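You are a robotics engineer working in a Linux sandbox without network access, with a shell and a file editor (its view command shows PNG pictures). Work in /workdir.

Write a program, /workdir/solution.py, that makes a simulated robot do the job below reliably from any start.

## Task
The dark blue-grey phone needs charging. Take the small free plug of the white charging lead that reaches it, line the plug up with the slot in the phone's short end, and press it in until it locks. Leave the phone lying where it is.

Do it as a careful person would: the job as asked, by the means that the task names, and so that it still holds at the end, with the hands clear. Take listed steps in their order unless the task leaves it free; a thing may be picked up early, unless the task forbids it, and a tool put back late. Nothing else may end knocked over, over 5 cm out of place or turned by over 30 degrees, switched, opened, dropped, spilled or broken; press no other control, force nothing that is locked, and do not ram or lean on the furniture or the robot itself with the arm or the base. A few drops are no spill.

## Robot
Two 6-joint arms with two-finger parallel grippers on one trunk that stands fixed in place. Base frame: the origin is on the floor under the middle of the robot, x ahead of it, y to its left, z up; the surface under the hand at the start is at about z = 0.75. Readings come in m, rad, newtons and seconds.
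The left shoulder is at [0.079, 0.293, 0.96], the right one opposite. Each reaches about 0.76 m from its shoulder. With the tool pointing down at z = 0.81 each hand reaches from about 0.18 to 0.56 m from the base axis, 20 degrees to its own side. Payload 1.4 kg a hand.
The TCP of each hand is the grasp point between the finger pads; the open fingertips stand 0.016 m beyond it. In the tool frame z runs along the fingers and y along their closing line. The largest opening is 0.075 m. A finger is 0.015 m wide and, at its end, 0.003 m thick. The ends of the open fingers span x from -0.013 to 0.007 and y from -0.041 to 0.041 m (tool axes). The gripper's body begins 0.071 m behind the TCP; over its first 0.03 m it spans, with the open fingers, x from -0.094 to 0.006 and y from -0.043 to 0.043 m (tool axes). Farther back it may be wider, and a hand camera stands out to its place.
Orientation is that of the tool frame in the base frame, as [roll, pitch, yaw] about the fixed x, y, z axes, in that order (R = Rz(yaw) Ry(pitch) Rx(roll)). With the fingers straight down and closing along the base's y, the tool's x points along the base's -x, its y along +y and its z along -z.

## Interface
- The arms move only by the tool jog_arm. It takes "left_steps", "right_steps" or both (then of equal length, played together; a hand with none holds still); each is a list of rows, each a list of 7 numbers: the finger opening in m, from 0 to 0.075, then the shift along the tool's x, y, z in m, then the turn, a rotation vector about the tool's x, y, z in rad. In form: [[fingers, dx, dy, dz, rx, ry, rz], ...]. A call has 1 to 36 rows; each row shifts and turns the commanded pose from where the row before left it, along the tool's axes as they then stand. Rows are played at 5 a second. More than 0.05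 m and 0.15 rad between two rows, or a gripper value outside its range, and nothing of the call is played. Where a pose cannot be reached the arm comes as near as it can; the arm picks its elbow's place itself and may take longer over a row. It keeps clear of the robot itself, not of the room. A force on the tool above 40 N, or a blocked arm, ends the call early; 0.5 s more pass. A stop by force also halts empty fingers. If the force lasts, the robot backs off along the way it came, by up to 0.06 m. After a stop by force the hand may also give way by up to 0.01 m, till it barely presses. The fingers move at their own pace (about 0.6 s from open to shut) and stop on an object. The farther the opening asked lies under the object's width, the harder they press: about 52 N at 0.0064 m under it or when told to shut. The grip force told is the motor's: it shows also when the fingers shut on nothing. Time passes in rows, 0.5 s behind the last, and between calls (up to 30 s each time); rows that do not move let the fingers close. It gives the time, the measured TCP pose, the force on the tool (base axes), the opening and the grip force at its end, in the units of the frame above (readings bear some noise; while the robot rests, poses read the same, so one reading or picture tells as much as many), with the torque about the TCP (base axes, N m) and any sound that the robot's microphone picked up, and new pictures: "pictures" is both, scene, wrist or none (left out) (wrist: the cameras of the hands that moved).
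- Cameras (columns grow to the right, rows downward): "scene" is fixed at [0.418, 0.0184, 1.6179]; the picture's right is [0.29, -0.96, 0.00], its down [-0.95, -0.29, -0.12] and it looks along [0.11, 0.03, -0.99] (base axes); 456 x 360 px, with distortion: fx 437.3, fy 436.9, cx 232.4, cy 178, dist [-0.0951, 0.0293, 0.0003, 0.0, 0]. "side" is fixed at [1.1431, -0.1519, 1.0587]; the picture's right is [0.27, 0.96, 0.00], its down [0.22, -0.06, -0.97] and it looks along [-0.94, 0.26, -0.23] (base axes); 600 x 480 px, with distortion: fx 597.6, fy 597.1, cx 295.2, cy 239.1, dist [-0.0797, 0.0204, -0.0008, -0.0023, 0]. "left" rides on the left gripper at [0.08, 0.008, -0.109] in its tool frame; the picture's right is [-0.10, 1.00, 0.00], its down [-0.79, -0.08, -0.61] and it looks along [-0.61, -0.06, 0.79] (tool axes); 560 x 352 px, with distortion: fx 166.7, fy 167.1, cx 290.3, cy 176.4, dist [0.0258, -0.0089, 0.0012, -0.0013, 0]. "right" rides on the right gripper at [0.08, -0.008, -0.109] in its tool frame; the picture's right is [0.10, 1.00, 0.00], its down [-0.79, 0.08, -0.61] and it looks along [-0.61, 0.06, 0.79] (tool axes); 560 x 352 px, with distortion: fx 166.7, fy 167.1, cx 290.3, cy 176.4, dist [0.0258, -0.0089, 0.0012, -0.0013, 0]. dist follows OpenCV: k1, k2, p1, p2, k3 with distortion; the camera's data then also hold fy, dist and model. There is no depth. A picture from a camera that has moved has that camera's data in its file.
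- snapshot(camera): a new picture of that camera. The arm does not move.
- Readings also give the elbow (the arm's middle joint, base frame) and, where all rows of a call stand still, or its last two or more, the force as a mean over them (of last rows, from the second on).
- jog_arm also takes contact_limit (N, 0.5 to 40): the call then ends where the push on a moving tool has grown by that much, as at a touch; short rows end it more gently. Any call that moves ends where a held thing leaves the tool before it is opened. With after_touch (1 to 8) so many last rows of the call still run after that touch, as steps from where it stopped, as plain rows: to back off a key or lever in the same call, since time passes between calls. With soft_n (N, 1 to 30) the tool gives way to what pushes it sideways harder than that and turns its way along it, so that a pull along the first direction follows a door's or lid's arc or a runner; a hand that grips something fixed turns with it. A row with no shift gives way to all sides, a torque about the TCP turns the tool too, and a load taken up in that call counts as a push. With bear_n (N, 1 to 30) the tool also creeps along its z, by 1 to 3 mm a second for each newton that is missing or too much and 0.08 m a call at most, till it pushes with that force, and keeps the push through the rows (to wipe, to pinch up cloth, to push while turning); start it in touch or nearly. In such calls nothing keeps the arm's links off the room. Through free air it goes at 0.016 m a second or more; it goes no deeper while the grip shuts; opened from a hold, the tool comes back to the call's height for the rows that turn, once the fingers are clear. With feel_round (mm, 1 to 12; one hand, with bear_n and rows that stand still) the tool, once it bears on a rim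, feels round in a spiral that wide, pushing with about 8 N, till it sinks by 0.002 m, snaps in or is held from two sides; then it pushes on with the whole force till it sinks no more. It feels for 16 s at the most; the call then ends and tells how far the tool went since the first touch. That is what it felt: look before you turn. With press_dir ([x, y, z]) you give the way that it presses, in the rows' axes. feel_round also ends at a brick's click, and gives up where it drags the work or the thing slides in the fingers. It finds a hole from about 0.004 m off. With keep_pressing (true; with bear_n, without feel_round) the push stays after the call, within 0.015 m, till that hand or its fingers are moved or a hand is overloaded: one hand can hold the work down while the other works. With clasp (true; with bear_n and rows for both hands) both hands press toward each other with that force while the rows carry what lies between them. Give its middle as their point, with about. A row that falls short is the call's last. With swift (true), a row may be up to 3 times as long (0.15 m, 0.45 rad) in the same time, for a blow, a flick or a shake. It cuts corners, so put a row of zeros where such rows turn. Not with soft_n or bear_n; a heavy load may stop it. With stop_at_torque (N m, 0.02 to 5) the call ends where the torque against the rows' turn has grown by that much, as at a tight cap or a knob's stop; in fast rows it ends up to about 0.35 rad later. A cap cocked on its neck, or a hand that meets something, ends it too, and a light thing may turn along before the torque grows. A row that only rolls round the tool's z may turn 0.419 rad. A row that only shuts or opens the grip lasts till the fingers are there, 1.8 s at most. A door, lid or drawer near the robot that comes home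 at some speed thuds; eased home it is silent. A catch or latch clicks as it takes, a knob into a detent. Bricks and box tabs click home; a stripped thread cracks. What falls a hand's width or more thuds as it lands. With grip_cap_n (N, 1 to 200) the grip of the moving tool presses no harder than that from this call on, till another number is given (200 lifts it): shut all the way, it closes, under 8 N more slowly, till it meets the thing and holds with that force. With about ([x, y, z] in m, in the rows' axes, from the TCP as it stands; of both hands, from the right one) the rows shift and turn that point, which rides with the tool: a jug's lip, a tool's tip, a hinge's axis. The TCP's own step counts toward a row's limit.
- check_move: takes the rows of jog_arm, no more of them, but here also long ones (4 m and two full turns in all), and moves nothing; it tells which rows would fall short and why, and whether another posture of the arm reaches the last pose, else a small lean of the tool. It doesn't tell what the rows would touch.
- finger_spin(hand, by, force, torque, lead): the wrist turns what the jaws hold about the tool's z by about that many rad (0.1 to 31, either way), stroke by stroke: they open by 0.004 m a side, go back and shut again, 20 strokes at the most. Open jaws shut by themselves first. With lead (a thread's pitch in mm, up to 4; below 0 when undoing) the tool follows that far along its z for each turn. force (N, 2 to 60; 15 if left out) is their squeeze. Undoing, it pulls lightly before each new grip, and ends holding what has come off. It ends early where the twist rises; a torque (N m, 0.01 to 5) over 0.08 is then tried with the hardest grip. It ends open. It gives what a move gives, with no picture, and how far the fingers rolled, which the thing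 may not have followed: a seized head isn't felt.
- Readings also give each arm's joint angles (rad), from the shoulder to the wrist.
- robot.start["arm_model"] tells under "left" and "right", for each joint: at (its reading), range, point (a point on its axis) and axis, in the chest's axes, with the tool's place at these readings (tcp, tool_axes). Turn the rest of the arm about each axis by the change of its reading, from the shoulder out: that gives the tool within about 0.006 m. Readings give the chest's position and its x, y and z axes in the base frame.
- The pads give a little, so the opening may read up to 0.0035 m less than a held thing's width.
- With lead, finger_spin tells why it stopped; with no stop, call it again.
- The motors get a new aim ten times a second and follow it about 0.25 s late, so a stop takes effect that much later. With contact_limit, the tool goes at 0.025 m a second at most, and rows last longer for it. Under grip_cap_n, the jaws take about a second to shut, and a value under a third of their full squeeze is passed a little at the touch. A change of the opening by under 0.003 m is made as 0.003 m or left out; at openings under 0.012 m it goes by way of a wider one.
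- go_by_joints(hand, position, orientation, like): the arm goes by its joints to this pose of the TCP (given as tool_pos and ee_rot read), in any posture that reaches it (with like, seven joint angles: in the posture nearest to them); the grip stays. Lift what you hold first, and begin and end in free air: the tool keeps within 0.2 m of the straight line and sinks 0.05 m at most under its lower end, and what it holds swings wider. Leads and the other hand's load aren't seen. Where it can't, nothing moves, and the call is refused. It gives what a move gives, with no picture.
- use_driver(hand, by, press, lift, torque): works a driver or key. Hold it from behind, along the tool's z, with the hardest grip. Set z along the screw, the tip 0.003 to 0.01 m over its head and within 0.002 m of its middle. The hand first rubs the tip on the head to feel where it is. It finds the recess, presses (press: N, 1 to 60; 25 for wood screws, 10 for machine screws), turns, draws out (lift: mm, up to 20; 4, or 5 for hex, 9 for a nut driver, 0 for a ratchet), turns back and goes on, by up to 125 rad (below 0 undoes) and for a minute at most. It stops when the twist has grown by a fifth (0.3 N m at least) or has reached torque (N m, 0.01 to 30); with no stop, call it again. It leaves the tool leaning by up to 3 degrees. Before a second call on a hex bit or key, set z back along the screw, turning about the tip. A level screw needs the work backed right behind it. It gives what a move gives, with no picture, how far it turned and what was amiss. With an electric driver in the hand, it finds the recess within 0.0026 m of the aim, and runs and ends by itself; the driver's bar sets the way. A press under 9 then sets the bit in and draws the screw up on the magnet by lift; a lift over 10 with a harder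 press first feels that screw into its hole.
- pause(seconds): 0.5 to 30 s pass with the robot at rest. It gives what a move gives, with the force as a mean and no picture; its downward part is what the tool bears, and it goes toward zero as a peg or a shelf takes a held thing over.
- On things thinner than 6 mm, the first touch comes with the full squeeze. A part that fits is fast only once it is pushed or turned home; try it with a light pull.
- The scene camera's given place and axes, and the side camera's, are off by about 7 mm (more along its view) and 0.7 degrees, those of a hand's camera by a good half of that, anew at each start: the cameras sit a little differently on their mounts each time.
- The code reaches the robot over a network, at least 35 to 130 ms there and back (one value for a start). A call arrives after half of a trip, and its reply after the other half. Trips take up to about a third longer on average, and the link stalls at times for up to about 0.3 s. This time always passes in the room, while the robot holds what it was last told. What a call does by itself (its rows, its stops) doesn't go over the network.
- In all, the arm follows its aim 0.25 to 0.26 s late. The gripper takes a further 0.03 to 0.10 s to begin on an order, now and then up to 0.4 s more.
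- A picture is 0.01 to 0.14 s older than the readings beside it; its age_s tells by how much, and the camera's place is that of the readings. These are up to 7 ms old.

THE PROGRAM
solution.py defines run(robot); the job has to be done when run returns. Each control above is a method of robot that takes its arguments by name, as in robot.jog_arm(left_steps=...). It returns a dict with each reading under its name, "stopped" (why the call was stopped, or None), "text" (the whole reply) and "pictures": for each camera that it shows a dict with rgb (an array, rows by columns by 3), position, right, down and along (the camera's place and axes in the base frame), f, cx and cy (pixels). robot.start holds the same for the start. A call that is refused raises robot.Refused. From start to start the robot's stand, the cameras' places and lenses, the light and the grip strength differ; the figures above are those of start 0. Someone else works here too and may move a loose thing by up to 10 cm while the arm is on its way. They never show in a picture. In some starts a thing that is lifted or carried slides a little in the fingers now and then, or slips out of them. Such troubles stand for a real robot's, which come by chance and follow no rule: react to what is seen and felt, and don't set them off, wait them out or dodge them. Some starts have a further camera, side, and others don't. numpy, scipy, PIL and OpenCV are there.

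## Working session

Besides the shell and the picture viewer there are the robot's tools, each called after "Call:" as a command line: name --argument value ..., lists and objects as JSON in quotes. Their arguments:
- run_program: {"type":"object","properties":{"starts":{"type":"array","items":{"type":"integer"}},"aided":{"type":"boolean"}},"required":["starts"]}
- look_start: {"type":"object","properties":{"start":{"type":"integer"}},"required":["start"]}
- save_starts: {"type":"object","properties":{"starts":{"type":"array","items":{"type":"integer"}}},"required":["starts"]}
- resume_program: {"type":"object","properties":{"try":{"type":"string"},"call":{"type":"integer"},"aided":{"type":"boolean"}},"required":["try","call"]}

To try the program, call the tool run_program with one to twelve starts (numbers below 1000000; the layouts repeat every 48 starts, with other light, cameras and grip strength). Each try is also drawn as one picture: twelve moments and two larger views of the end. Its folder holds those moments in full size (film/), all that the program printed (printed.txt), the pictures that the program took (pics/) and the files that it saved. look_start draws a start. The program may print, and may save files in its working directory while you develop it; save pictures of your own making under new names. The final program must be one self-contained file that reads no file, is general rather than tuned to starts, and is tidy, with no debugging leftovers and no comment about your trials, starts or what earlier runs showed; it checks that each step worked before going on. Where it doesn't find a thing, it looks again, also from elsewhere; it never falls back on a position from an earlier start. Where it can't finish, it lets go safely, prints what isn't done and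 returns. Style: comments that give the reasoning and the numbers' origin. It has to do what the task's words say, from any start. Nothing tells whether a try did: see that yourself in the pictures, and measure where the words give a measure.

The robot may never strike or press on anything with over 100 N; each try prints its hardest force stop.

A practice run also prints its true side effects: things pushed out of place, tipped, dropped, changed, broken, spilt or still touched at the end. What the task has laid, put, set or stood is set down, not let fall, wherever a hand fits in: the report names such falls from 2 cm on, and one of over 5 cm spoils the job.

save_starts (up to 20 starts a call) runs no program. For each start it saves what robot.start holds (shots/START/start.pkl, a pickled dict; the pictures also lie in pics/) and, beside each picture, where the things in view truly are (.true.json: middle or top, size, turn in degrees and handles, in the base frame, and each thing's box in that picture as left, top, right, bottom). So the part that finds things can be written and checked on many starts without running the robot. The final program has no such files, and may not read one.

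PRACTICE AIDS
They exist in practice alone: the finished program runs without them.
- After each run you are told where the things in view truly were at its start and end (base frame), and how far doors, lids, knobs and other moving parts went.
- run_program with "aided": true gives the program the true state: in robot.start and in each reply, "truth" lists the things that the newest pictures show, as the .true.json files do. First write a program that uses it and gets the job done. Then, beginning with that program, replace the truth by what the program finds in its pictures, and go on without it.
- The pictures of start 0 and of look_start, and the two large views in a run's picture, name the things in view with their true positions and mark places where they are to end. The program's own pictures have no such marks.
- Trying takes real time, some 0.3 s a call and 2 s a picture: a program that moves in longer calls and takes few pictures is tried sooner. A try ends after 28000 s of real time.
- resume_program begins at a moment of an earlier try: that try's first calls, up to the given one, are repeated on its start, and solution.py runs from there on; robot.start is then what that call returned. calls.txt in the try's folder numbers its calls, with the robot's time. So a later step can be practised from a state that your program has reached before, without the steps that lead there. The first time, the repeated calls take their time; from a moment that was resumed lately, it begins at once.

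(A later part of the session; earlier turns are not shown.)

Call:
run_program --starts '[0,1,2,3,4,5,6,7,8,10,12,16]' --aided true

```text
start 0: the program ran to its end; ended at 62 s after 60 calls; force stops 0; side effects: phone lead plug is still touched; picture: runs/027_start0/film.png
truly, at the start (base frame, m): phone lead plug middle [0.64, 0.13, 0.753], turned -90.0 degrees; phone middle [0.58, 0.063, 0.754], turned 180.0 degrees
truly, at the end (base frame, m): phone lead plug middle [0.587, -0.037, 0.754], turned -7.0 degrees; phone middle [0.578, 0.063, 0.754], turned -178.0 degrees; phone lead middle [0.866, -0.12, 0.755]; storage box lid middle [0.737, 0.416, 0.827], turned to 182.3 degrees (shut 0.0, open 182.0); ink pad middle [0.584, -0.398, 0.757], turned -94.0 degrees; ink pad lid middle [0.66, -0.403, 0.753], turned to 179.5 degrees (shut 0.0, open 180.0); rubber stamp middle [0.8, -0.38, 0.789], turned -82.0 degrees
truly, parts that move: ink pad lid turns from 0 (shut) to 180 (open) degrees: 179.5 at the start, 179.5 to 179.5 on the way, 179.5 at the end; storage box lid turns from 0 (shut) to 182 (open) degrees: 182.3 at the start, 182.3 to 182.3 on the way, 182.3 at the end
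0.018, 0.783] -75.0 89
  MOVED 18 phone lead [0.903, -0.096, 0.756] None -> [0.838, -0.119, 0.757] None None
17 l t 19.9 p [0.4899 0.0142 0.7967] e [-1.1  3.1 -8.4] rot [3.123, 0.74, -2.894] dq [-4. 16.  3. -4. -3. -5.] F [-1.1, 3.0, -1.1] w 0.0108
       plug [0.492, 0.018, 0.783] -75.0 89 [0.779, 0.786]      phone [0.578, 0.063, 0.754] -178.0 90 [0.75, 0.759]
left touch [ 0.0041 -0.0026 -0.0036]
  MOVED 19 phone lead plug [0.492, 0.018, 0.783] -75.0 -> [0.498, 0.013, 0.753] -75.0 90
19 l t 23.6 p [0.4936 0.0153 0.7665] e [ 2.6  4.2 12.4] rot [3.115, 0.77, -2.894] dq [ -1. -24.  -4.  25.  25. -12.] F [-2.3, 2.5, 5.4] w 0.0345
       plug [0.498, 0.015, 0.754] -62.0 94 [0.749, 0.758]      phone [0.578, 0.063, 0.754] -178.0 90 [0.75, 0.759]
  settled 1 [ 0.2  0.3  1.2  2.6 -2.5 -2.8]
  settled 1 [-0.1  0.6  1.5  2.9 -0.   0.6]
  settled 1 [ 0.6  0.8  1.8  1.2  0.2 -1.8]
right touch [ 0.0023  0.0019 -0.001 ]
33 r t 38.9 p [0.4898 0.0158 0.7628] e [ 2.2  6.3 14. ] rot [3.124, 0.811, -2.656] dq [  4. -28.   1.   0. -10.   2.] F [-4.2, -2.9, 4.4] w 0.0108
       plug [0.494, 0.022, 0.754] -60.0 89 [0.75, 0.757]      phone [0.578, 0.063, 0.754] -178.0 90 [0.75, 0.759]
  MOVED 36 phone lead plug [0.498, 0.015, 0.754] -62.0 -> [0.487, 0.014, 0.785] -60.0 87
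  MOVED 37 phone lead plug [0.487, 0.014, 0.785] -60.0 -> [0.582, -0.049, 0.797] -7.0 86
  MOVED 37 phone lead [0.839, -0.12, 0.758] None -> [0.86, -0.129, 0.758] None None
36 r t 43.1 p [ 0.5803 -0.0576  0.8093] e [-0.5  0.   4.5] rot [-3.141, 0.78, -1.717] dq [  2. -12.   4.   4.   8.   8.] F [-12.0, -2.0, -0.1] w 0.0108
       plug [0.582, -0.049, 0.797] -7.0 86 [0.792, 0.802]      phone [0.578, 0.063, 0.754] -178.0 90 [0.75, 0.759]
  settled 1 [ 0.9  0.6  1.8 -0.  -9.7  1. ]
  MOVED 40 phone lead plug [0.582, -0.049, 0.797] -7.0 -> [0.581, -0.031, 0.83] -7.0 86
  settled 1 [ 1.1  0.6  1.6  0.7 -4.8  5.9]
  MOVED 43 phone lead plug [0.581, -0.031, 0.83] -7.0 -> [0.58, -0.034, 0.781] -7.0 86
  settled 2 [ 1.2  0.8  3.6  3.2 -1.6  0.5]
  MOVED 47 phone lead plug [0.58, -0.034, 0.781] -7.0 -> [0.583, -0.039, 0.765] -7.0 86
right touch [0.0034 0.0014 0.001 ]
       plug [0.585, -0.038, 0.754] -7.0 87 [0.75, 0.759]      phone [0.578, 0.063, 0.754] -178.0 90 [0.75, 0.759]
  settled 1 [-0.6 -0.5  2.1 -3.2 -5.5 -1.9]
  settled 1 [-1.3 -0.6 -2.2  0.3  8.9 -0.2]
  settled 2 [ 1.8 -0.2  4.9 -3.3 -4.1  1.7]
       plug [0.587, -0.037, 0.754] -7.0 87 [0.75, 0.759]      phone [0.578, 0.063, 0.754] -178.0 90 [0.75, 0.759]

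start 1: the program ran to its end; ended at 57 s after 60 calls; force stops 1, the hardest at 40 N; side effects: phone lead plug is still touched; picture: runs/027_start1/film.png
truly, at the start (base frame, m): phone lead plug middle [0.59, 0.03, 0.753], turned -90.0 degrees; phone middle [0.53, -0.037, 0.754], turned 180.0 degrees; storage box lid middle [0.687, 0.316, 0.827], turned to 182.3 degrees (shut 0.0, open 182.0); ink pad middle [0.534, -0.498, 0.757], turned -94.0 degrees
truly, at the end (base frame, m): phone lead plug middle [0.529, -0.137, 0.758], turned -14.0 degrees; phone middle [0.53, -0.037, 0.754], turned 180.0 degrees; phone lead middle [0.813, -0.227, 0.755]; storage box lid middle [0.687, 0.316, 0.827], turned to 182.3 degrees (shut 0.0, open 182.0); ink pad middle [0.534, -0.498, 0.757], turned -94.0 degrees; ink pad lid middle [0.61, -0.503, 0.753], turned to 179.5 degrees (shut 0.0, open 180.0); rubber stamp middle [0.75, -0.48, 0.789], turned -82.0 degrees
truly, parts that move: storage box lid turns from 0 (shut) to 182 (open) degrees: 182.3 at the start, 182.3 to 182.3 on the way, 182.3 at the end; ink pad lid turns from 0 (shut) to 180 (open) degrees: 179.5 at the start, 179.5 to 179.5 on the way, 179.5 at the end; black pen button slides from 0 (shut) to 7 (open) mm: -0 at the start, -0 to -0 on the way, -0 at the end
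[ -5. -11.   9.  -7.  -5.  -8.] F [-6.2, 9.2, 0.7] w 0.0108
       plug [0.447, -0.084, 0.791] -78.0 89 [0.788, 0.795]      phone [0.53, -0.037, 0.754] 180.0 90 [0.75, 0.759]
left touch [ 0.0029 -0.0015 -0.0003]
  MOVED 19 phone lead plug [0.447, -0.084, 0.791] -78.0 -> [0.448, -0.086, 0.753] -78.0 90
19 l t 22.5 p [ 0.4447 -0.0824  0.7703] e [ 1.7  6.5 16.2] rot [3.094, 0.77, -2.911] dq [ -1. -25. -14.  55.  30. -12.] F [-2.6, 3.1, 5.6] w 0.0345
       plug [0.449, -0.083, 0.754] -61.0 95 [0.749, 0.758]      phone [0.53, -0.037, 0.754] 180.0 90 [0.75, 0.759]
  settled 2 [-3.8 -1.7 -3.6 -7.9 13.5  3.1]
  settled 0 [-1.3 -0.7 -2.8 -1.1  1.2  3.1]
  settled 0 [-0.6 -0.2 -2.2  0.9 -1.1  3.8]
right touch [ 0.0019  0.0005 -0.0003]
33 r t 36.3 p [ 0.4442 -0.0915  0.7648] e [ 5.5 -2.8 16. ] rot [-3.121, 0.806, -2.637] dq [ -4. -49.   4.  25.  19.  -2.] F [-0.3, -0.8, -0.4] w 0.0336
   STOP stopped in row 1 (right hand): the force on the tool passed its limit at 40 N (the readings are from after the stop); the commanded pose is now the measured one
       plug [0.455, -0.09, 0.754] -67.0 93 [0.75, 0.757]      phone [0.53, -0.037, 0.754] 180.0 90 [0.75, 0.759]
  MOVED 36 phone lead plug [0.449, -0.083, 0.754] -61.0 -> [0.448, -0.09, 0.802] -65.0 91
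  MOVED 37 phone lead plug [0.448, -0.09, 0.802] -65.0 -> [0.525, -0.149, 0.81] -14.0 89
  MOVED 37 phone lead [0.791, -0.22, 0.759] None -> [0.808, -0.229, 0.758] None None
36 r t 40.3 p [ 0.5291 -0.16    0.8238] e [ 0.5 -2.3 19. ] rot [-3.121, 0.777, -1.746] dq [ -0. -49.   6.  23.  16.  14.] F [-9.3, 0.5, 0.5] w 0.0108
       plug [0.525, -0.149, 0.81] -14.0 89 [0.807, 0.813]      phone [0.53, -0.037, 0.754] 180.0 90 [0.75, 0.759]
  settled 2 [-1.8  1.  -7.1  0.6 13.2  0.8]
  MOVED 42 phone lead plug [0.525, -0.149, 0.81] -14.0 -> [0.523, -0.13, 0.831] -14.0 89
  settled 1 [ 0.4  0.2 -2.7  3.8  1.9  4.2]
  MOVED 45 phone lead plug [0.523, -0.13, 0.831] -14.0 -> [0.524, -0.132, 0.784] -14.0 89
  settled 2 [ 1.8  1.1  1.3  0.9 -2.7 -0.9]
  MOVED 49 phone lead plug [0.524, -0.132, 0.784] -14.0 -> [0.527, -0.137, 0.768] -14.0 90
right touch [ 0.0048 -0.      0.0083]
       plug [0.529, -0.137, 0.759] -14.0 90 [0.756, 0.762]      phone [0.53, -0.037, 0.754] 180.0 90 [0.75, 0.759]
  settled 1 [-0.6 -0.9  0.3 -0.4  6.1 -0.3]
  settled 1 [-1.4 -0.7 -0.4  0.6  6.1 -4.3]
  settled 1 [-1.4 -0.4 -2.1  0.6  8.9 -4.1]
       plug [0.529, -0.137, 0.758] -14.0 90 [0.755, 0.762]      phone [0.53, -0.037, 0.754] 180.0 90 [0.75, 0.759]

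start 2: the program ran to its end; ended at 57 s after 55 calls; force stops 0; side effects: phone lead plug is still touched; picture: runs/027_start2/film.png
truly, at the start (base frame, m): phone lead plug middle [0.64, 0.08, 0.753], turned -90.0 degrees; phone middle [0.58, 0.013, 0.754], turned 180.0 degrees; storage box lid middle [0.737, 0.366, 0.827], turned to 182.3 degrees (shut 0.0, open 182.0)
truly, at the end (base frame, m): phone lead plug middle [0.583, -0.085, 0.755], turned -10.0 degrees; phone middle [0.579, 0.013, 0.754], turned -180.0 degrees; phone lead middle [0.866, -0.171, 0.755]; storage box lid middle [0.737, 0.366, 0.827], turned to 182.3 degrees (shut 0.0, open 182.0); ink pad middle [0.584, -0.448, 0.757], turned -94.0 degrees; ink pad lid middle [0.66, -0.453, 0.753], turned to 179.5 degrees (shut 0.0, open 180.0); rubber stamp middle [0.8, -0.43, 0.789], turned -82.0 degrees
truly, parts that move: storage box lid turns from 0 (shut) to 182 (open) degrees: 182.3 at the start, 182.3 to 182.3 on the way, 182.3 at the end; ink pad lid turns from 0 (shut) to 180 (open) degrees: 179.5 at the start, 179.5 to 179.5 on the way, 179.5 at the end
p [ 0.4919 -0.0378  0.8033] e [-0.1  1.1 -1.8] rot [3.135, 0.747, -2.887] dq [-2.  3.  1. -1. -2. -5.] F [-7.0, 9.1, 0.2] w 0.0107
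       plug [0.494, -0.037, 0.791] -76.0 89 [0.788, 0.795]      phone [0.579, 0.013, 0.754] -180.0 90 [0.75, 0.759]
left touch [ 0.0036 -0.0014 -0.0053]
  MOVED 19 phone lead plug [0.494, -0.037, 0.791] -76.0 -> [0.497, -0.04, 0.753] -76.0 90
19 l t 23.3 p [ 0.4932 -0.0339  0.765 ] e [ 1.2  5.  10.9] rot [3.108, 0.764, -2.898] dq [ -1. -19.  -7.  35.  23.  -8.] F [0.1, -0.6, 4.1] w 0.0344
       plug [0.498, -0.038, 0.754] -60.0 95 [0.749, 0.758]      phone [0.579, 0.013, 0.754] -180.0 90 [0.75, 0.759]
  settled 1 [ 0.5 -0.1  1.3  3.1 -4.5 -2.6]
  settled 1 [-0.9 -0.3  1.3 -1.3  4.5 -0.9]
  settled 1 [ 0.7  1.1  1.7  0.4 -0.2  0.3]
right touch [ 0.0029  0.0019 -0.0058]
33 r t 38.1 p [ 0.4912 -0.0417  0.7589] e [ 3.4  2.2 10.1] rot [3.14, 0.803, -2.618] dq [ -0. -21.  -2.   6.  -2.  -0.] F [-3.7, -1.8, 4.3] w 0.0107
       plug [0.497, -0.035, 0.755] -60.0 94 [0.75, 0.759]      phone [0.579, 0.013, 0.754] -180.0 90 [0.75, 0.759]
  MOVED 36 phone lead plug [0.498, -0.038, 0.754] -60.0 -> [0.491, -0.039, 0.79] -60.0 92
  MOVED 37 phone lead plug [0.491, -0.039, 0.79] -60.0 -> [0.578, -0.096, 0.799] -11.0 91
  MOVED 37 phone lead [0.84, -0.171, 0.757] None -> [0.86, -0.179, 0.758] None None
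36 r t 42.5 p [ 0.5775 -0.1071  0.8081] e [-0.1  0.6  3.3] rot [-3.135, 0.78, -1.743] dq [  3. -10.   4.   1.   8.   4.] F [-11.8, -1.0, 1.9] w 0.0107
       plug [0.578, -0.096, 0.799] -11.0 91 [0.796, 0.803]      phone [0.579, 0.013, 0.754] -180.0 90 [0.75, 0.759]
  settled 1 [ 0.3  1.   0.7 -2.4 -4.3  6. ]
  MOVED 40 phone lead plug [0.578, -0.096, 0.799] -11.0 -> [0.578, -0.08, 0.834] -11.0 91
  settled 1 [ 1.1 -0.6  0.4  1.2 -1.4  4.5]
  MOVED 43 phone lead plug [0.578, -0.08, 0.834] -11.0 -> [0.577, -0.081, 0.786] -11.0 91
  settled 1 [ 0.9 -1.   0.3 -0.2  2.6 -3.8]
  MOVED 45 phone lead plug [0.577, -0.081, 0.786] -11.0 -> [0.577, -0.086, 0.768] -10.0 91
right touch [ 0.0045  0.0025 -0.0015]
  MOVED 47 phone lead plug [0.577, -0.086, 0.768] -10.0 -> [0.583, -0.085, 0.755] -10.0 92
       plug [0.583, -0.085, 0.755] -10.0 92 [0.751, 0.759]      phone [0.579, 0.013, 0.754] -180.0 90 [0.75, 0.759]
  settled 1 [-0.2 -0.7 -0.5 -1.4  0.3 -2.5]
  settled 0 [-0.1 -0.2 -2.6  0.6  2.5 -2.7]
  settled 1 [-0.1 -0.4  0.2 -2.4  2.5  1.3]
       plug [0.583, -0.085, 0.755] -10.0 92 [0.751, 0.759]      phone [0.579, 0.013, 0.754] -180.0 90 [0.75, 0.759]

start 3: the program ran to its end; ended at 63 s after 64 calls; force stops 1, the hardest at 40 N; side effects: phone lead plug is still touched; picture: runs/027_start3/film.png
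truly, at the start (base frame, m): phone lead plug middle [0.54, 0.08, 0.753], turned -90.0 degrees; phone middle [0.48, 0.013, 0.754], turned 180.0 degrees; storage box lid middle [0.637, 0.366, 0.827], turned to 182.3 degrees (shut 0.0, open 182.0)
truly, at the end (base frame, m): phone lead plug middle [0.486, -0.086, 0.754], turned -8.0 degrees; phone middle [0.479, 0.013, 0.754], turned -179.0 degrees; phone lead middle [0.766, -0.169, 0.755]; storage box lid middle [0.637, 0.366, 0.827], turned to 182.3 degrees (shut 0.0, open 182.0); ink pad middle [0.484, -0.448, 0.757], turned -94.0 degrees; ink pad lid middle [0.56, -0.453, 0.753], turned to 179.5 degrees (shut 0.0, open 180.0)
truly, parts that move: storage box lid turns from 0 (shut) to 182 (open) degrees: 182.3 at the start, 182.3 to 182.3 on the way, 182.3 at the end; ink pad lid turns from 0 (shut) to 180 (open) degrees: 179.5 at the start, 179.5 to 179.5 on the way, 179.5 at the end
 -0.032, 0.794] -75.0 90 [0.791, 0.797]      phone [0.479, 0.013, 0.754] -179.0 90 [0.75, 0.759]
left touch [ 0.0029 -0.0022 -0.0036]
  MOVED 21 phone lead plug [0.398, -0.032, 0.794] -75.0 -> [0.399, -0.037, 0.753] -75.0 90
21 l t 25.1 p [ 0.395  -0.0406  0.7672] e [ 3.  -1.7 13.1] rot [-3.129, 0.756, -2.871] dq [ -3. -27.  -8.  22.   1.  -4.] F [-0.7, 0.9, -0.1] w 0.0346
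       plug [0.4, -0.035, 0.754] -61.0 94 [0.749, 0.758]      phone [0.479, 0.013, 0.754] -179.0 90 [0.75, 0.759]
  settled 1 [ 1.1  0.6  1.  -0.8 -0.9 -0.6]
  settled 1 [-0.1  0.3 -1.1 -5.7  2.1  1.6]
  settled 1 [-0.8 -0.4 -2.2 -6.6  3.9 -0.4]
   STOP stopped in row 4 (right hand): the force on the tool passed its limit at 40 N (the readings are from after the stop); the commanded pose is now the measured one
right touch [0.0018 0.003  0.0008]
35 r t 39.4 p [ 0.3914 -0.0378  0.7656] e [ 1.7  2.9 16.8] rot [3.127, 0.805, -2.642] dq [ -0. -56.   6.  29.  -7.   1.] F [-0.3, -0.2, 1.0] w 0.0107
       plug [0.4, -0.035, 0.754] -60.0 94 [0.75, 0.758]      phone [0.479, 0.013, 0.754] -179.0 90 [0.75, 0.759]
  MOVED 38 phone lead plug [0.4, -0.035, 0.754] -61.0 -> [0.395, -0.039, 0.803] -60.0 93
  MOVED 39 phone lead plug [0.395, -0.039, 0.803] -60.0 -> [0.482, -0.096, 0.808] -8.0 92
  MOVED 39 phone lead [0.742, -0.17, 0.759] None -> [0.763, -0.177, 0.758] None None
38 r t 43.7 p [ 0.4782 -0.1054  0.8231] e [-1.5  2.3 18.3] rot [-3.126, 0.803, -1.714] dq [  2. -48.   8.  20. -11.   5.] F [0.5, -0.4, -0.2] w 0.0107
       plug [0.482, -0.096, 0.808] -8.0 92 [0.805, 0.812]      phone [0.479, 0.013, 0.754] -179.0 90 [0.75, 0.759]
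  settled 2 [-2.5 -0.9 -6.5  0.8 16.   4.1]
  MOVED 44 phone lead plug [0.482, -0.096, 0.808] -8.0 -> [0.485, -0.079, 0.83] -8.0 91
  settled 2 [ 2.3  0.6  0.2 -1.3 -4.5 -4.5]
  MOVED 49 phone lead plug [0.485, -0.079, 0.83] -8.0 -> [0.484, -0.082, 0.786] -8.0 92
  settled 2 [-3.2 -1.2 -7.7 -9.6 21.   0.8]
  MOVED 53 phone lead plug [0.484, -0.082, 0.786] -8.0 -> [0.485, -0.087, 0.769] -8.0 92
right touch [0.0026 0.0016 0.0032]
  MOVED 55 phone lead plug [0.485, -0.087, 0.769] -8.0 -> [0.486, -0.086, 0.754] -8.0 92
       plug [0.486, -0.086, 0.754] -8.0 92 [0.75, 0.757]      phone [0.479, 0.013, 0.754] -179.0 90 [0.75, 0.759]
  settled 1 [-1.3 -1.1  1.1 -3.4  1.1 -2.9]
  settled 1 [ 0.3 -1.5  2.1 -3.3 -2.6 -4.2]
  settled 1 [-0.1 -1.1  1.7 -3.3 -2.6 -4.2]
       plug [0.486, -0.086, 0.754] -8.0 92 [0.75, 0.757]      phone [0.479, 0.013, 0.754] -179.0 90 [0.75, 0.759]

start 4: the program ran to its end; ended at 61 s after 58 calls; force stops 0; side effects: phone lead plug is still touched; picture: runs/027_start4/film.png
truly, at the start (base frame, m): phone lead plug middle [0.59, 0.08, 0.753], turned -90.0 degrees; phone middle [0.53, 0.013, 0.754], turned 180.0 degrees; ink pad middle [0.534, -0.448, 0.757], turned -94.0 degrees
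truly, at the end (base frame, m): phone lead plug middle [0.534, -0.091, 0.754], turned -11.0 degrees; phone middle [0.53, 0.013, 0.754], turned 180.0 degrees; phone lead middle [0.819, -0.169, 0.755]; storage box lid middle [0.687, 0.366, 0.827], turned to 182.3 degrees (shut 0.0, open 182.0); ink pad middle [0.534, -0.448, 0.757], turned -94.0 degrees; ink pad lid middle [0.61, -0.453, 0.753], turned to 179.5 degrees (shut 0.0, open 180.0)
truly, parts that move: ink pad lid turns from 0 (shut) to 180 (open) degrees: 179.5 at the start, 179.5 to 179.5 on the way, 179.5 at the end; storage box lid turns from 0 (shut) to 182 (open) degrees: 182.3 at the start, 182.3 to 182.3 on the way, 182.3 at the end
t 20.3 p [ 0.4452 -0.0388  0.8078] e [2.2 0.1 2.7] rot [-3.129, 0.75, -2.873] dq [-5. -7.  3. -8. -7. -6.] F [-5.4, 8.0, 1.0] w 0.0108
       plug [0.452, -0.026, 0.789] -74.0 91 [0.785, 0.792]      phone [0.53, 0.013, 0.754] 180.0 90 [0.75, 0.759]
left touch [ 0.0067 -0.0054  0.0028]
  MOVED 19 phone lead plug [0.452, -0.026, 0.789] -74.0 -> [0.457, -0.031, 0.754] -74.0 92
19 l t 24.4 p [ 0.4494 -0.0432  0.7742] e [ 6.4 -4.3 20.1] rot [-3.105, 0.768, -2.852] dq [ -3. -36. -11.  14.   5.  -2.] F [-0.5, -0.3, 0.6] w 0.0348
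       plug [0.458, -0.028, 0.754] -62.0 94 [0.749, 0.758]      phone [0.53, 0.013, 0.754] 180.0 90 [0.75, 0.759]
  settled 1 [-1.2 -0.7  0.4 -3.6  4.4  2. ]
  settled 1 [-0.6  0.7  1.3 -1.3  0.   3. ]
  settled 1 [ 0.1  0.7  2.2  3.1 -6.7 -0.3]
right touch [ 0.0047  0.0023 -0.002 ]
33 r t 39.5 p [ 0.4557 -0.0339  0.7621] e [ 8.1 -0.4 13.3] rot [-3.121, 0.818, -2.653] dq [ -3. -27.  -2.  -2.  22.  -5.] F [-0.9, -0.7, 4.3] w 0.0108
       plug [0.461, -0.032, 0.753] -64.0 93 [0.75, 0.757]      phone [0.53, 0.013, 0.754] 180.0 90 [0.75, 0.759]
  MOVED 36 phone lead plug [0.458, -0.028, 0.754] -62.0 -> [0.451, -0.037, 0.787] -64.0 90
  MOVED 37 phone lead plug [0.451, -0.037, 0.787] -64.0 -> [0.526, -0.101, 0.798] -12.0 90
  MOVED 37 phone lead [0.797, -0.167, 0.757] None -> [0.815, -0.176, 0.758] None None
36 r t 43.9 p [ 0.5274 -0.107   0.8077] e [-1.2  0.7  2.9] rot [-3.14, 0.782, -1.747] dq [  3. -11.   7.   1.   6.   6.] F [-7.9, -0.6, 1.9] w 0.0108
       plug [0.526, -0.101, 0.798] -12.0 90 [0.795, 0.802]      phone [0.53, 0.013, 0.754] 180.0 90 [0.75, 0.759]
  settled 1 [ 0.5  0.2  2.2  2.5 -5.2  4. ]
  MOVED 40 phone lead plug [0.526, -0.101, 0.798] -12.0 -> [0.528, -0.084, 0.832] -12.0 90
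  settled 1 [ 1.1  0.5  1.5  4.4 -6.3  3.3]
  MOVED 43 phone lead plug [0.528, -0.084, 0.832] -12.0 -> [0.526, -0.087, 0.784] -12.0 90
  settled 2 [ 0.2  1.2  0.  -1.4  1.4 -4.2]
  MOVED 46 phone lead plug [0.526, -0.087, 0.784] -12.0 -> [0.527, -0.093, 0.767] -11.0 91
right touch [ 0.0059  0.0023 -0.0023]
  MOVED 48 phone lead plug [0.527, -0.093, 0.767] -11.0 -> [0.534, -0.091, 0.754] -11.0 92
       plug [0.534, -0.091, 0.754] -11.0 92 [0.75, 0.757]      phone [0.53, 0.013, 0.754] 180.0 90 [0.75, 0.759]
  settled 1 [-0.3 -0.6 -0.  -2.4 -6.1 -2.1]
  settled 2 [-0.3 -0.5  1.2 -3.4 -4.   2.7]
  settled 1 [ 0.3 -0.4  0.2  0.6  6.1  0.7]
       plug [0.534, -0.091, 0.754] -11.0 92 [0.75, 0.757]      phone [0.53, 0.013, 0.754] 180.0 90 [0.75, 0.759]

start 5: the program ran to its end; ended at 54 s after 57 calls; force stops 0; side effects: phone lead plug is still touched; picture: runs/027_start5/film.png
truly, at the start (base frame, m): phone lead plug middle [0.64, 0.13, 0.753], turned -90.0 degrees; phone middle [0.58, 0.063, 0.754], turned 180.0 degrees; ink pad middle [0.584, -0.398, 0.757], turned -94.0 degrees
truly, at the end (base frame, m): phone lead plug middle [0.587, -0.035, 0.754], turned -9.0 degrees; phone middle [0.58, 0.063, 0.754], turned 180.0 degrees; phone lead middle [0.869, -0.121, 0.755]; storage box lid middle [0.737, 0.416, 0.827], turned to 182.3 degrees (shut 0.0, open 182.0); ink pad middle [0.584, -0.398, 0.757], turned -94.0 degrees; ink pad lid middle [0.66, -0.403, 0.753], turned to 179.5 degrees (shut 0.0, open 180.0); rubber stamp middle [0.8, -0.38, 0.789], turned -82.0 degrees
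truly, parts that move: ink pad lid turns from 0 (shut) to 180 (open) degrees: 179.5 at the start, 179.5 to 179.5 on the way, 179.5 at the end; storage box lid turns from 0 (shut) to 182 (open) degrees: 182.3 at the start, 182.3 to 182.3 on the way, 182.3 at the end
-0.119, 0.758] None None
19 l t 19.6 p [0.4916 0.0139 0.7964] e [-1.4  2.8 -8.7] rot [3.121, 0.74, -2.897] dq [-3. 16.  2. -4. -3. -7.] F [-1.9, 3.4, -0.8] w 0.0107
       plug [0.496, 0.012, 0.787] -73.0 89 [0.784, 0.791]      phone [0.58, 0.063, 0.754] 180.0 90 [0.75, 0.759]
left touch [ 0.0026 -0.0006 -0.0091]
  MOVED 21 phone lead plug [0.496, 0.012, 0.787] -73.0 -> [0.5, 0.008, 0.753] -73.0 90
21 l t 23.1 p [0.4956 0.011  0.7609] e [ 2.6 -0.1  6.8] rot [-3.135, 0.756, -2.878] dq [ -3. -13.  -2.   4.  -1.  -7.] F [-0.9, 1.9, 2.3] w 0.0347
       plug [0.501, 0.01, 0.754] -58.0 95 [0.749, 0.758]      phone [0.58, 0.063, 0.754] 180.0 90 [0.75, 0.759]
  settled 1 [ 0.1  0.   0.9  5.  -3.2 -4.6]
  settled 1 [ 0.   1.2  1.1 -0.7 -0.9  0.8]
  settled 1 [ 0.6  1.3  2.5  0.3 -2.6  0.8]
right touch [ 0.0042  0.0023 -0.0017]
35 r t 37.2 p [0.4923 0.0107 0.7627] e [ 1.3  6.9 13.9] rot [3.123, 0.811, -2.583] dq [  5. -28.   2.   0. -14.   2.] F [-3.9, -2.1, 4.5] w 0.0107
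       plug [0.497, 0.017, 0.754] -57.0 90 [0.751, 0.757]      phone [0.58, 0.063, 0.754] 180.0 90 [0.75, 0.759]
  MOVED 38 phone lead plug [0.501, 0.01, 0.754] -58.0 -> [0.49, 0.009, 0.784] -58.0 87
  MOVED 39 phone lead plug [0.49, 0.009, 0.784] -58.0 -> [0.58, -0.047, 0.797] -10.0 86
  MOVED 39 phone lead [0.844, -0.121, 0.757] None -> [0.864, -0.129, 0.758] None None
38 r t 41.1 p [ 0.5782 -0.0573  0.8096] e [-0.4  0.4  4.8] rot [-3.127, 0.778, -1.742] dq [  5. -20.  18.  -8.  15.   7.] F [-10.2, -1.7, 1.0] w 0.0107
       plug [0.58, -0.047, 0.797] -10.0 86 [0.792, 0.801]      phone [0.58, 0.063, 0.754] 180.0 90 [0.75, 0.759]
  settled 0 [ 0.4  0.1  1.8 -1.4  1.4  0.8]
  MOVED 41 phone lead plug [0.58, -0.047, 0.797] -10.0 -> [0.581, -0.029, 0.829] -10.0 87
  settled 1 [ 0.4 -1.2 -2.  -0.6  6.3 -4.2]
  MOVED 44 phone lead plug [0.581, -0.029, 0.829] -10.0 -> [0.58, -0.031, 0.783] -10.0 87
  settled 0 [ 0.8 -0.3 -2.2  2.3  5.1  2. ]
  MOVED 45 phone lead plug [0.58, -0.031, 0.783] -10.0 -> [0.579, -0.037, 0.765] -10.0 86
right touch [0.0062 0.0027 0.0017]
  MOVED 47 phone lead plug [0.579, -0.037, 0.765] -10.0 -> [0.587, -0.035, 0.754] -9.0 88
       plug [0.587, -0.035, 0.754] -9.0 88 [0.75, 0.758]      phone [0.58, 0.063, 0.754] 180.0 90 [0.75, 0.759]
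  settled 1 [-0.1 -0.3  0.5 -3.4  1.1  2.7]
  settled 2 [-0.7  0.1  0.5 -1.4 -1.1  2.9]
  settled 1 [-0.6 -1.3  1.5 -0.4  3.2 -3.5]
       plug [0.587, -0.035, 0.754] -9.0 88 [0.75, 0.758]      phone [0.58, 0.063, 0.754] 180.0 90 [0.75, 0.759]

start 6: the program ran to its end; ended at 65 s after 67 calls; force stops 0; side effects: phone lead plug is still touched; picture: runs/027_start6/film.png
truly, at the start (base frame, m): phone lead plug middle [0.59, 0.03, 0.753], turned -90.0 degrees; phone middle [0.53, -0.037, 0.754], turned 180.0 degrees; ink pad middle [0.534, -0.498, 0.757], turned -94.0 degrees
truly, at the end (base frame, m): phone lead plug middle [0.533, -0.13, 0.754], turned -8.0 degrees; phone middle [0.53, -0.037, 0.754], turned 180.0 degrees; phone lead middle [0.817, -0.218, 0.755]; storage box lid middle [0.687, 0.316, 0.827], turned to 182.3 degrees (shut 0.0, open 182.0); ink pad middle [0.534, -0.498, 0.757], turned -94.0 degrees; ink pad lid middle [0.61, -0.503, 0.753], turned to 179.5 degrees (shut 0.0, open 180.0); rubber stamp middle [0.75, -0.48, 0.789], turned -82.0 degrees
truly, parts that move: ink pad lid turns from 0 (shut) to 180 (open) degrees: 179.5 at the start, 179.5 to 179.5 on the way, 179.5 at the end; storage box lid turns from 0 (shut) to 182 (open) degrees: 182.3 at the start, 182.3 to 182.3 on the way, 182.3 at the end
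one
19 l t 22.0 p [ 0.4453 -0.0886  0.807 ] e [2.3 0.3 1.9] rot [-3.126, 0.751, -2.871] dq [ -5. -10.  14. -19.  -6.  -7.] F [-2.8, 6.8, 0.5] w 0.0106
       plug [0.448, -0.082, 0.789] -76.0 89 [0.785, 0.792]      phone [0.53, -0.037, 0.754] 180.0 90 [0.75, 0.759]
left touch [ 0.0056 -0.0042  0.0007]
  MOVED 21 phone lead plug [0.448, -0.082, 0.789] -76.0 -> [0.451, -0.086, 0.753] -76.0 90
21 l t 26.0 p [ 0.4487 -0.0923  0.772 ] e [ 5.7 -3.4 17.9] rot [-3.107, 0.761, -2.854] dq [ -5. -30.  -9.  10.  -0.  -3.] F [-0.3, 0.3, 0.7] w 0.0347
       plug [0.452, -0.083, 0.754] -61.0 94 [0.749, 0.758]      phone [0.53, -0.037, 0.754] 180.0 90 [0.75, 0.759]
  settled 1 [ 0.6  0.6  2.1  2.6 -2.4 -0.3]
  settled 1 [ 1.2  1.   2.3  2.6 -2.4  0.7]
  settled 2 [ 1.8  1.1  2.2  4.6 -5.9  1.7]
right touch [ 0.0009  0.0005 -0.0125]
37 r t 42.0 p [ 0.4423 -0.0888  0.752 ] e [ 0.6 -0.1  3.2] rot [-3.138, 0.792, -2.635] dq [  1. -10.   4.  -1.   4.   0.] F [-0.3, -0.9, 2.0] w 0.0109
       plug [0.449, -0.078, 0.753] -58.0 91 [0.75, 0.757]      phone [0.53, -0.037, 0.754] 180.0 90 [0.75, 0.759]
  MOVED 40 phone lead plug [0.452, -0.083, 0.754] -61.0 -> [0.445, -0.08, 0.798] -58.0 90
  MOVED 41 phone lead plug [0.445, -0.08, 0.798] -58.0 -> [0.526, -0.141, 0.799] -8.0 86
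  MOVED 41 phone lead [0.793, -0.218, 0.759] None -> [0.814, -0.225, 0.758] None None
40 r t 46.0 p [ 0.5262 -0.1577  0.8076] e [-2.4 -0.   2.8] rot [-3.138, 0.775, -1.747] dq [  4. -17.  16.  -3.  13.   7.] F [-7.9, 0.9, 1.2] w 0.0109
       plug [0.526, -0.141, 0.799] -8.0 86 [0.794, 0.803]      phone [0.53, -0.037, 0.754] 180.0 90 [0.75, 0.759]
  settled 2 [ 1.2  0.8  1.2 -0.3 -4.  -0.3]
  MOVED 45 phone lead plug [0.526, -0.141, 0.799] -8.0 -> [0.528, -0.124, 0.835] -8.0 87
  settled 1 [0.5 0.3 0.5 1.7 1.6 3.5]
  MOVED 48 phone lead plug [0.528, -0.124, 0.835] -8.0 -> [0.528, -0.126, 0.786] -8.0 87
  settled 2 [ 0.3  0.6  1.2  1.2 -1.4 -0.5]
  MOVED 51 phone lead plug [0.528, -0.126, 0.786] -8.0 -> [0.528, -0.132, 0.767] -7.0 86
right touch [ 0.0029  0.001  -0.0031]
  MOVED 53 phone lead plug [0.528, -0.132, 0.767] -7.0 -> [0.531, -0.131, 0.754] -8.0 88
       plug [0.531, -0.131, 0.754] -8.0 88 [0.75, 0.758]      phone [0.53, -0.037, 0.754] 180.0 90 [0.75, 0.759]
  settled 2 [ 1.5  0.6  1.2  1.6 -4.7  1.5]
  settled 2 [ 1.8 -0.9  2.5 -3.4 -9.6  1.4]
  settled 2 [ 1.7 -1.3  2.5 -1.4 -6.1 -1.1]
       plug [0.533, -0.13, 0.754] -8.0 88 [0.75, 0.758]      phone [0.53, -0.037, 0.754] 180.0 90 [0.75, 0.759]

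start 7: the program ran to its end; ended at 64 s after 67 calls; force stops 1, the hardest at 40 N; side effects: phone is still touched; phone lead plug is still touched; picture: runs/027_start7/film.png
truly, at the start (base frame, m): phone lead plug middle [0.64, 0.08, 0.753], turned -90.0 degrees; phone middle [0.58, 0.013, 0.754], turned 180.0 degrees; storage box lid middle [0.737, 0.366, 0.827], turned to 182.3 degrees (shut 0.0, open 182.0)
truly, at the end (base frame, m): phone lead plug middle [0.584, -0.084, 0.762], turned -8.0 degrees; phone middle [0.58, 0.012, 0.754], turned 180.0 degrees; phone lead middle [0.87, -0.166, 0.755]; storage box lid middle [0.737, 0.366, 0.827], turned to 182.3 degrees (shut 0.0, open 182.0); ink pad middle [0.584, -0.448, 0.757], turned -94.0 degrees; ink pad lid middle [0.66, -0.453, 0.753], turned to 179.5 degrees (shut 0.0, open 180.0); rubber stamp middle [0.8, -0.43, 0.789], turned -82.0 degrees
truly, parts that move: storage box lid turns from 0 (shut) to 182 (open) degrees: 182.3 at the start, 182.3 to 182.3 on the way, 182.3 at the end; ink pad lid turns from 0 (shut) to 180 (open) degrees: 179.5 at the start, 179.5 to 179.5 on the way, 179.5 at the end
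 dq [ -8.   5.   6.  -7.  -9. -13.] F [-4.8, 7.2, -1.0] w 0.0107
       plug [0.503, -0.014, 0.774] -75.0 90 [0.771, 0.778]      phone [0.58, 0.013, 0.754] 180.0 90 [0.75, 0.759]
left touch [ 0.0045 -0.0012  0.008 ]
  MOVED 19 phone lead plug [0.503, -0.014, 0.774] -75.0 -> [0.507, -0.018, 0.754] -75.0 92
19 l t 22.8 p [ 0.4949 -0.0311  0.7788] e [ 1.9  7.8 24.7] rot [3.082, 0.778, -2.915] dq [  1. -42. -15.  70.  44. -16.] F [-5.8, 4.6, 7.6] w 0.0343
       plug [0.507, -0.014, 0.754] -59.0 95 [0.749, 0.759]      phone [0.58, 0.013, 0.754] 180.0 90 [0.75, 0.759]
  settled 2 [-1.5 -1.  -1.8 -9.  12.8  2.3]
  settled 1 [-1.4 -0.3 -2.3 -3.3  3.4 -2.7]
  settled 1 [-1.1 -1.2 -2.2 -8.7  9.5 -3.1]
   STOP stopped in row 4 (right hand): the force on the tool passed its limit at 40 N (the readings are from after the stop); the commanded pose is now the measured one
right touch [0.0009 0.0006 0.0003]
34 r t 38.3 p [ 0.4978 -0.0196  0.765 ] e [ 0.9  0.5 16.2] rot [3.136, 0.794, -2.602] dq [ -2. -44.   5.  30.  -6.  -1.] F [0.0, 0.1, 0.8] w 0.0108
       plug [0.507, -0.014, 0.754] -57.0 95 [0.75, 0.759]      phone [0.58, 0.013, 0.754] 180.0 90 [0.75, 0.759]
  MOVED 37 phone lead plug [0.507, -0.014, 0.754] -59.0 -> [0.503, -0.016, 0.799] -57.0 94
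  MOVED 38 phone lead plug [0.503, -0.016, 0.799] -57.0 -> [0.58, -0.094, 0.812] -8.0 94
  MOVED 38 phone lead [0.849, -0.164, 0.758] None -> [0.868, -0.171, 0.758] None None
37 r t 42.3 p [ 0.5776 -0.108   0.8238] e [-1.  -0.3 19. ] rot [-3.135, 0.787, -1.744] dq [  0. -38.  -3.  33.   1.   4.] F [-12.4, -0.9, -0.4] w 0.0108
       plug [0.58, -0.094, 0.812] -8.0 94 [0.808, 0.817]      phone [0.58, 0.013, 0.754] 180.0 90 [0.75, 0.759]
  settled 2 [ 0.2 -1.1 -2.6 -2.9  4.5 -1.4]
  MOVED 42 phone lead plug [0.58, -0.094, 0.812] -8.0 -> [0.582, -0.075, 0.835] -8.0 94
  settled 2 [-0.6  0.2 -1.3 -2.5  6.6  0.8]
  MOVED 46 phone lead plug [0.582, -0.075, 0.835] -8.0 -> [0.582, -0.079, 0.784] -8.0 94
  settled 2 [ 1.6  0.8  0.5 -2.3 -3.6  0.7]
  MOVED 50 phone lead plug [0.582, -0.079, 0.784] -8.0 -> [0.58, -0.085, 0.766] -8.0 94
right touch [0.0031 0.0022 0.0096]
       plug [0.585, -0.084, 0.763] -8.0 94 [0.758, 0.768]      phone [0.58, 0.013, 0.754] 180.0 90 [0.75, 0.759]
  settled 2 [  1.9  -1.    7.5  -5.2 -17.5   0.1]
  settled 2 [  5.4  -2.3  13.9  -8.2 -21.1   1.6]
  settled 2 [-2.5  0.8 -2.3 15.6  1.8  1.9]
       plug [0.584, -0.084, 0.762] -8.0 94 [0.757, 0.766]      phone [0.58, 0.012, 0.754] 180.0 90 [0.75, 0.759]

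start 8: the program ran to its end; ended at 56 s after 58 calls; force stops 0; side effects: none; picture: runs/027_start8/film.png
truly, at the start (base frame, m): phone lead plug middle [0.54, 0.08, 0.753], turned -90.0 degrees; phone middle [0.48, 0.013, 0.754], turned 180.0 degrees; ink pad middle [0.484, -0.448, 0.757], turned -94.0 degrees; memo note middle [0.508, 0.693, 0.75], its own corners [[0.488, 0.643, 0.75], [0.558, 0.674, 0.75], [0.527, 0.743, 0.75], [0.457, 0.713, 0.75]], 100% lying open; storage box lid middle [0.637, 0.366, 0.827], turned to 182.3 degrees (shut 0.0, open 182.0); storage box middle [0.628, 0.511, 0.798], turned -87.0 degrees; gel pen middle [0.539, 0.708, 0.755], turned 113.0 degrees
truly, at the end (base frame, m): phone lead plug middle [0.405, -0.033, 0.754], turned -62.0 degrees; phone middle [0.48, 0.013, 0.754], turned 180.0 degrees; phone lead middle [0.745, -0.17, 0.755]; storage box lid middle [0.637, 0.366, 0.827], turned to 182.3 degrees (shut 0.0, open 182.0); ink pad middle [0.484, -0.448, 0.757], turned -94.0 degrees; ink pad lid middle [0.56, -0.453, 0.753], turned to 179.5 degrees (shut 0.0, open 180.0); rubber stamp middle [0.7, -0.43, 0.789], turned -82.0 degrees
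truly, parts that move: storage box lid turns from 0 (shut) to 182 (open) degrees: 182.3 at the start, 182.3 to 182.3 on the way, 182.3 at the end; ink pad lid turns from 0 (shut) to 180 (open) degrees: 179.5 at the start, 179.5 to 179.5 on the way, 179.5 at the end
1 [ 0.4 -0.7  1.  -0.4 -1.5 -1. ]
  settled 1 [ 1.1 -1.1  1.8 -1.2 -5.5  0.5]
left touch [-0.0003  0.001   0.0035]
14 l t 13.9 p [0.5384 0.0775 0.7686] e [ 5.7 -2.5 19.5] rot [-3.133, 0.782, -3.131] dq [  3. -40.  -2.  10.  13.  -1.] F [-5.3, 2.3, 8.4] w 0.0108
       plug [0.543, 0.08, 0.754] -90.0 91 [0.75, 0.757]      phone [0.48, 0.013, 0.754] 180.0 90 [0.75, 0.759]
  MOVED 17 phone lead plug [0.54, 0.08, 0.753] -90.0 -> [0.532, 0.086, 0.778] -90.0 89
  MOVED 18 phone lead plug [0.532, 0.086, 0.778] -90.0 -> [0.4, -0.031, 0.79] -75.0 89
  MOVED 18 phone lead [0.803, -0.146, 0.756] None -> [0.744, -0.167, 0.758] None None
17 l t 18.9 p [ 0.3942 -0.038   0.8074] e [1.2 0.9 2.3] rot [-3.136, 0.743, -2.878] dq [ -6.  -8.   2.   0. -11.  -7.] F [0.8, 1.5, -1.0] w 0.0108
       plug [0.4, -0.031, 0.79] -75.0 89 [0.786, 0.793]      phone [0.48, 0.013, 0.754] 180.0 90 [0.75, 0.759]
left touch [ 0.0038 -0.0027  0.0007]
  MOVED 19 phone lead plug [0.4, -0.031, 0.79] -75.0 -> [0.403, -0.035, 0.754] -75.0 90
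19 l t 22.9 p [ 0.3972 -0.042   0.7719] e [ 4.2 -3.1 17.8] rot [-3.119, 0.757, -2.864] dq [ -3. -36. -12.  28.  -1.  -4.] F [0.2, -0.5, 0.4] w 0.0348
       plug [0.405, -0.033, 0.754] -63.0 94 [0.749, 0.758]      phone [0.48, 0.013, 0.754] 180.0 90 [0.75, 0.759]
  settled 1 [-1.1 -0.6  0.3  4.8  0.9 -1.7]
  settled 1 [-0.2 -0.4 -1.9 -5.6  2.3 -4.3]
  settled 1 [-0.5  0.1 -1.7 -4.8  3.8 -1.9]
right touch [ 0.0023  0.0013 -0.0111]
33 r t 36.8 p [ 0.3966 -0.0371  0.7537] e [2.1 1.2 4.9] rot [3.138, 0.796, -2.672] dq [ -1. -12.  -0.   1.  -2.  -2.] F [-0.7, -1.1, 2.6] w 0.0
       plug [0.405, -0.033, 0.754] -62.0 94 [0.749, 0.758]      phone [0.48, 0.013, 0.754] 180.0 90 [0.75, 0.759]
36 r t 40.8 p [ 0.4772 -0.1087  0.8071] e [-1.4 -1.   2.3] rot [-3.131, 0.782, -1.745] dq [  1. -16.  18. -12.   9.   7.] F [-8.8, -1.0, 1.3] w 0.0
       plug [0.405, -0.033, 0.754] -62.0 94 [0.749, 0.758]      phone [0.48, 0.013, 0.754] 180.0 90 [0.75, 0.759]
  settled 1 [  0.7   0.1   0.1   5.6 -10.8  -0.9]
  settled 1 [0.4 0.5 0.9 3.5 0.5 0.8]
  settled 2 [ 0.6  0.7  2.   3.4 -0.3 -0. ]
right touch [ 0.0033  0.0003 -0.01  ]
       plug [0.405, -0.033, 0.754] -62.0 94 [0.749, 0.758]      phone [0.48, 0.013, 0.754] 180.0 90 [0.75, 0.759]
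  settled 2 [ 0.7 -0.1  1.  -1.4 -7.5  2.3]
  settled 1 [ 0.5 -0.9  2.1 -1.4 -2.5 -0.7]
  settled 1 [-1.1 -0.5 -0.4  3.6  7.5 -5.7]
       plug [0.405, -0.033, 0.754] -62.0 94 [0.749, 0.758]      phone [0.48, 0.013, 0.754] 180.0 90 [0.75, 0.759]

start 10: the program ran to its end; ended at 60 s after 63 calls; force stops 0; side effects: phone lead plug is still touched; picture: runs/027_start10/film.png
truly, at the start (base frame, m): phone lead plug middle [0.64, 0.13, 0.753], turned -90.0 degrees; phone middle [0.58, 0.063, 0.754], turned -180.0 degrees; ink pad middle [0.584, -0.397, 0.757], turned -94.0 degrees
truly, at the end (base frame, m): phone lead plug middle [0.584, -0.039, 0.755], turned -12.0 degrees; phone middle [0.58, 0.063, 0.754], turned -180.0 degrees; phone lead middle [0.864, -0.122, 0.755]; storage box lid middle [0.737, 0.416, 0.827], turned to 182.3 degrees (shut 0.0, open 182.0); ink pad middle [0.584, -0.397, 0.757], turned -94.0 degrees; ink pad lid middle [0.66, -0.403, 0.753], turned to 179.5 degrees (shut 0.0, open 180.0); rubber stamp middle [0.8, -0.38, 0.789], turned -82.0 degrees
truly, parts that move: ink pad lid turns from 0 (shut) to 180 (open) degrees: 179.5 at the start, 179.5 to 179.5 on the way, 179.5 at the end; storage box lid turns from 0 (shut) to 182 (open) degrees: 182.3 at the start, 182.3 to 182.3 on the way, 182.3 at the end
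7.0 88
  MOVED 18 phone lead [0.903, -0.096, 0.756] None -> [0.838, -0.119, 0.757] None None
17 l t 18.9 p [0.4922 0.0142 0.7956] e [-0.8  3.1 -9.5] rot [3.129, 0.737, -2.895] dq [ -6.  15.   8. -14. -11. -11.] F [2.3, -0.5, -3.1] w 0.0106
       plug [0.493, 0.014, 0.783] -77.0 88 [0.779, 0.786]      phone [0.58, 0.063, 0.754] -180.0 90 [0.75, 0.759]
left touch [ 0.0043 -0.0026 -0.0054]
  MOVED 19 phone lead plug [0.493, 0.014, 0.783] -77.0 -> [0.499, 0.009, 0.753] -77.0 89
19 l t 22.4 p [0.4971 0.0095 0.7628] e [ 4.1 -1.6  8.7] rot [-3.126, 0.759, -2.869] dq [ -3. -14.  -8.   6.  -1.  -3.] F [-1.9, 1.8, 3.1] w 0.0347
       plug [0.499, 0.011, 0.754] -63.0 94 [0.749, 0.758]      phone [0.58, 0.063, 0.754] -180.0 90 [0.75, 0.759]
  settled 1 [ 0.5  1.1  2.4  1.6 -0.7  0.8]
  settled 1 [-0.   0.4  2.5 -0.   0.7  1.9]
  settled 1 [ 0.6  0.8  2.6  2.1 -1.6  0.8]
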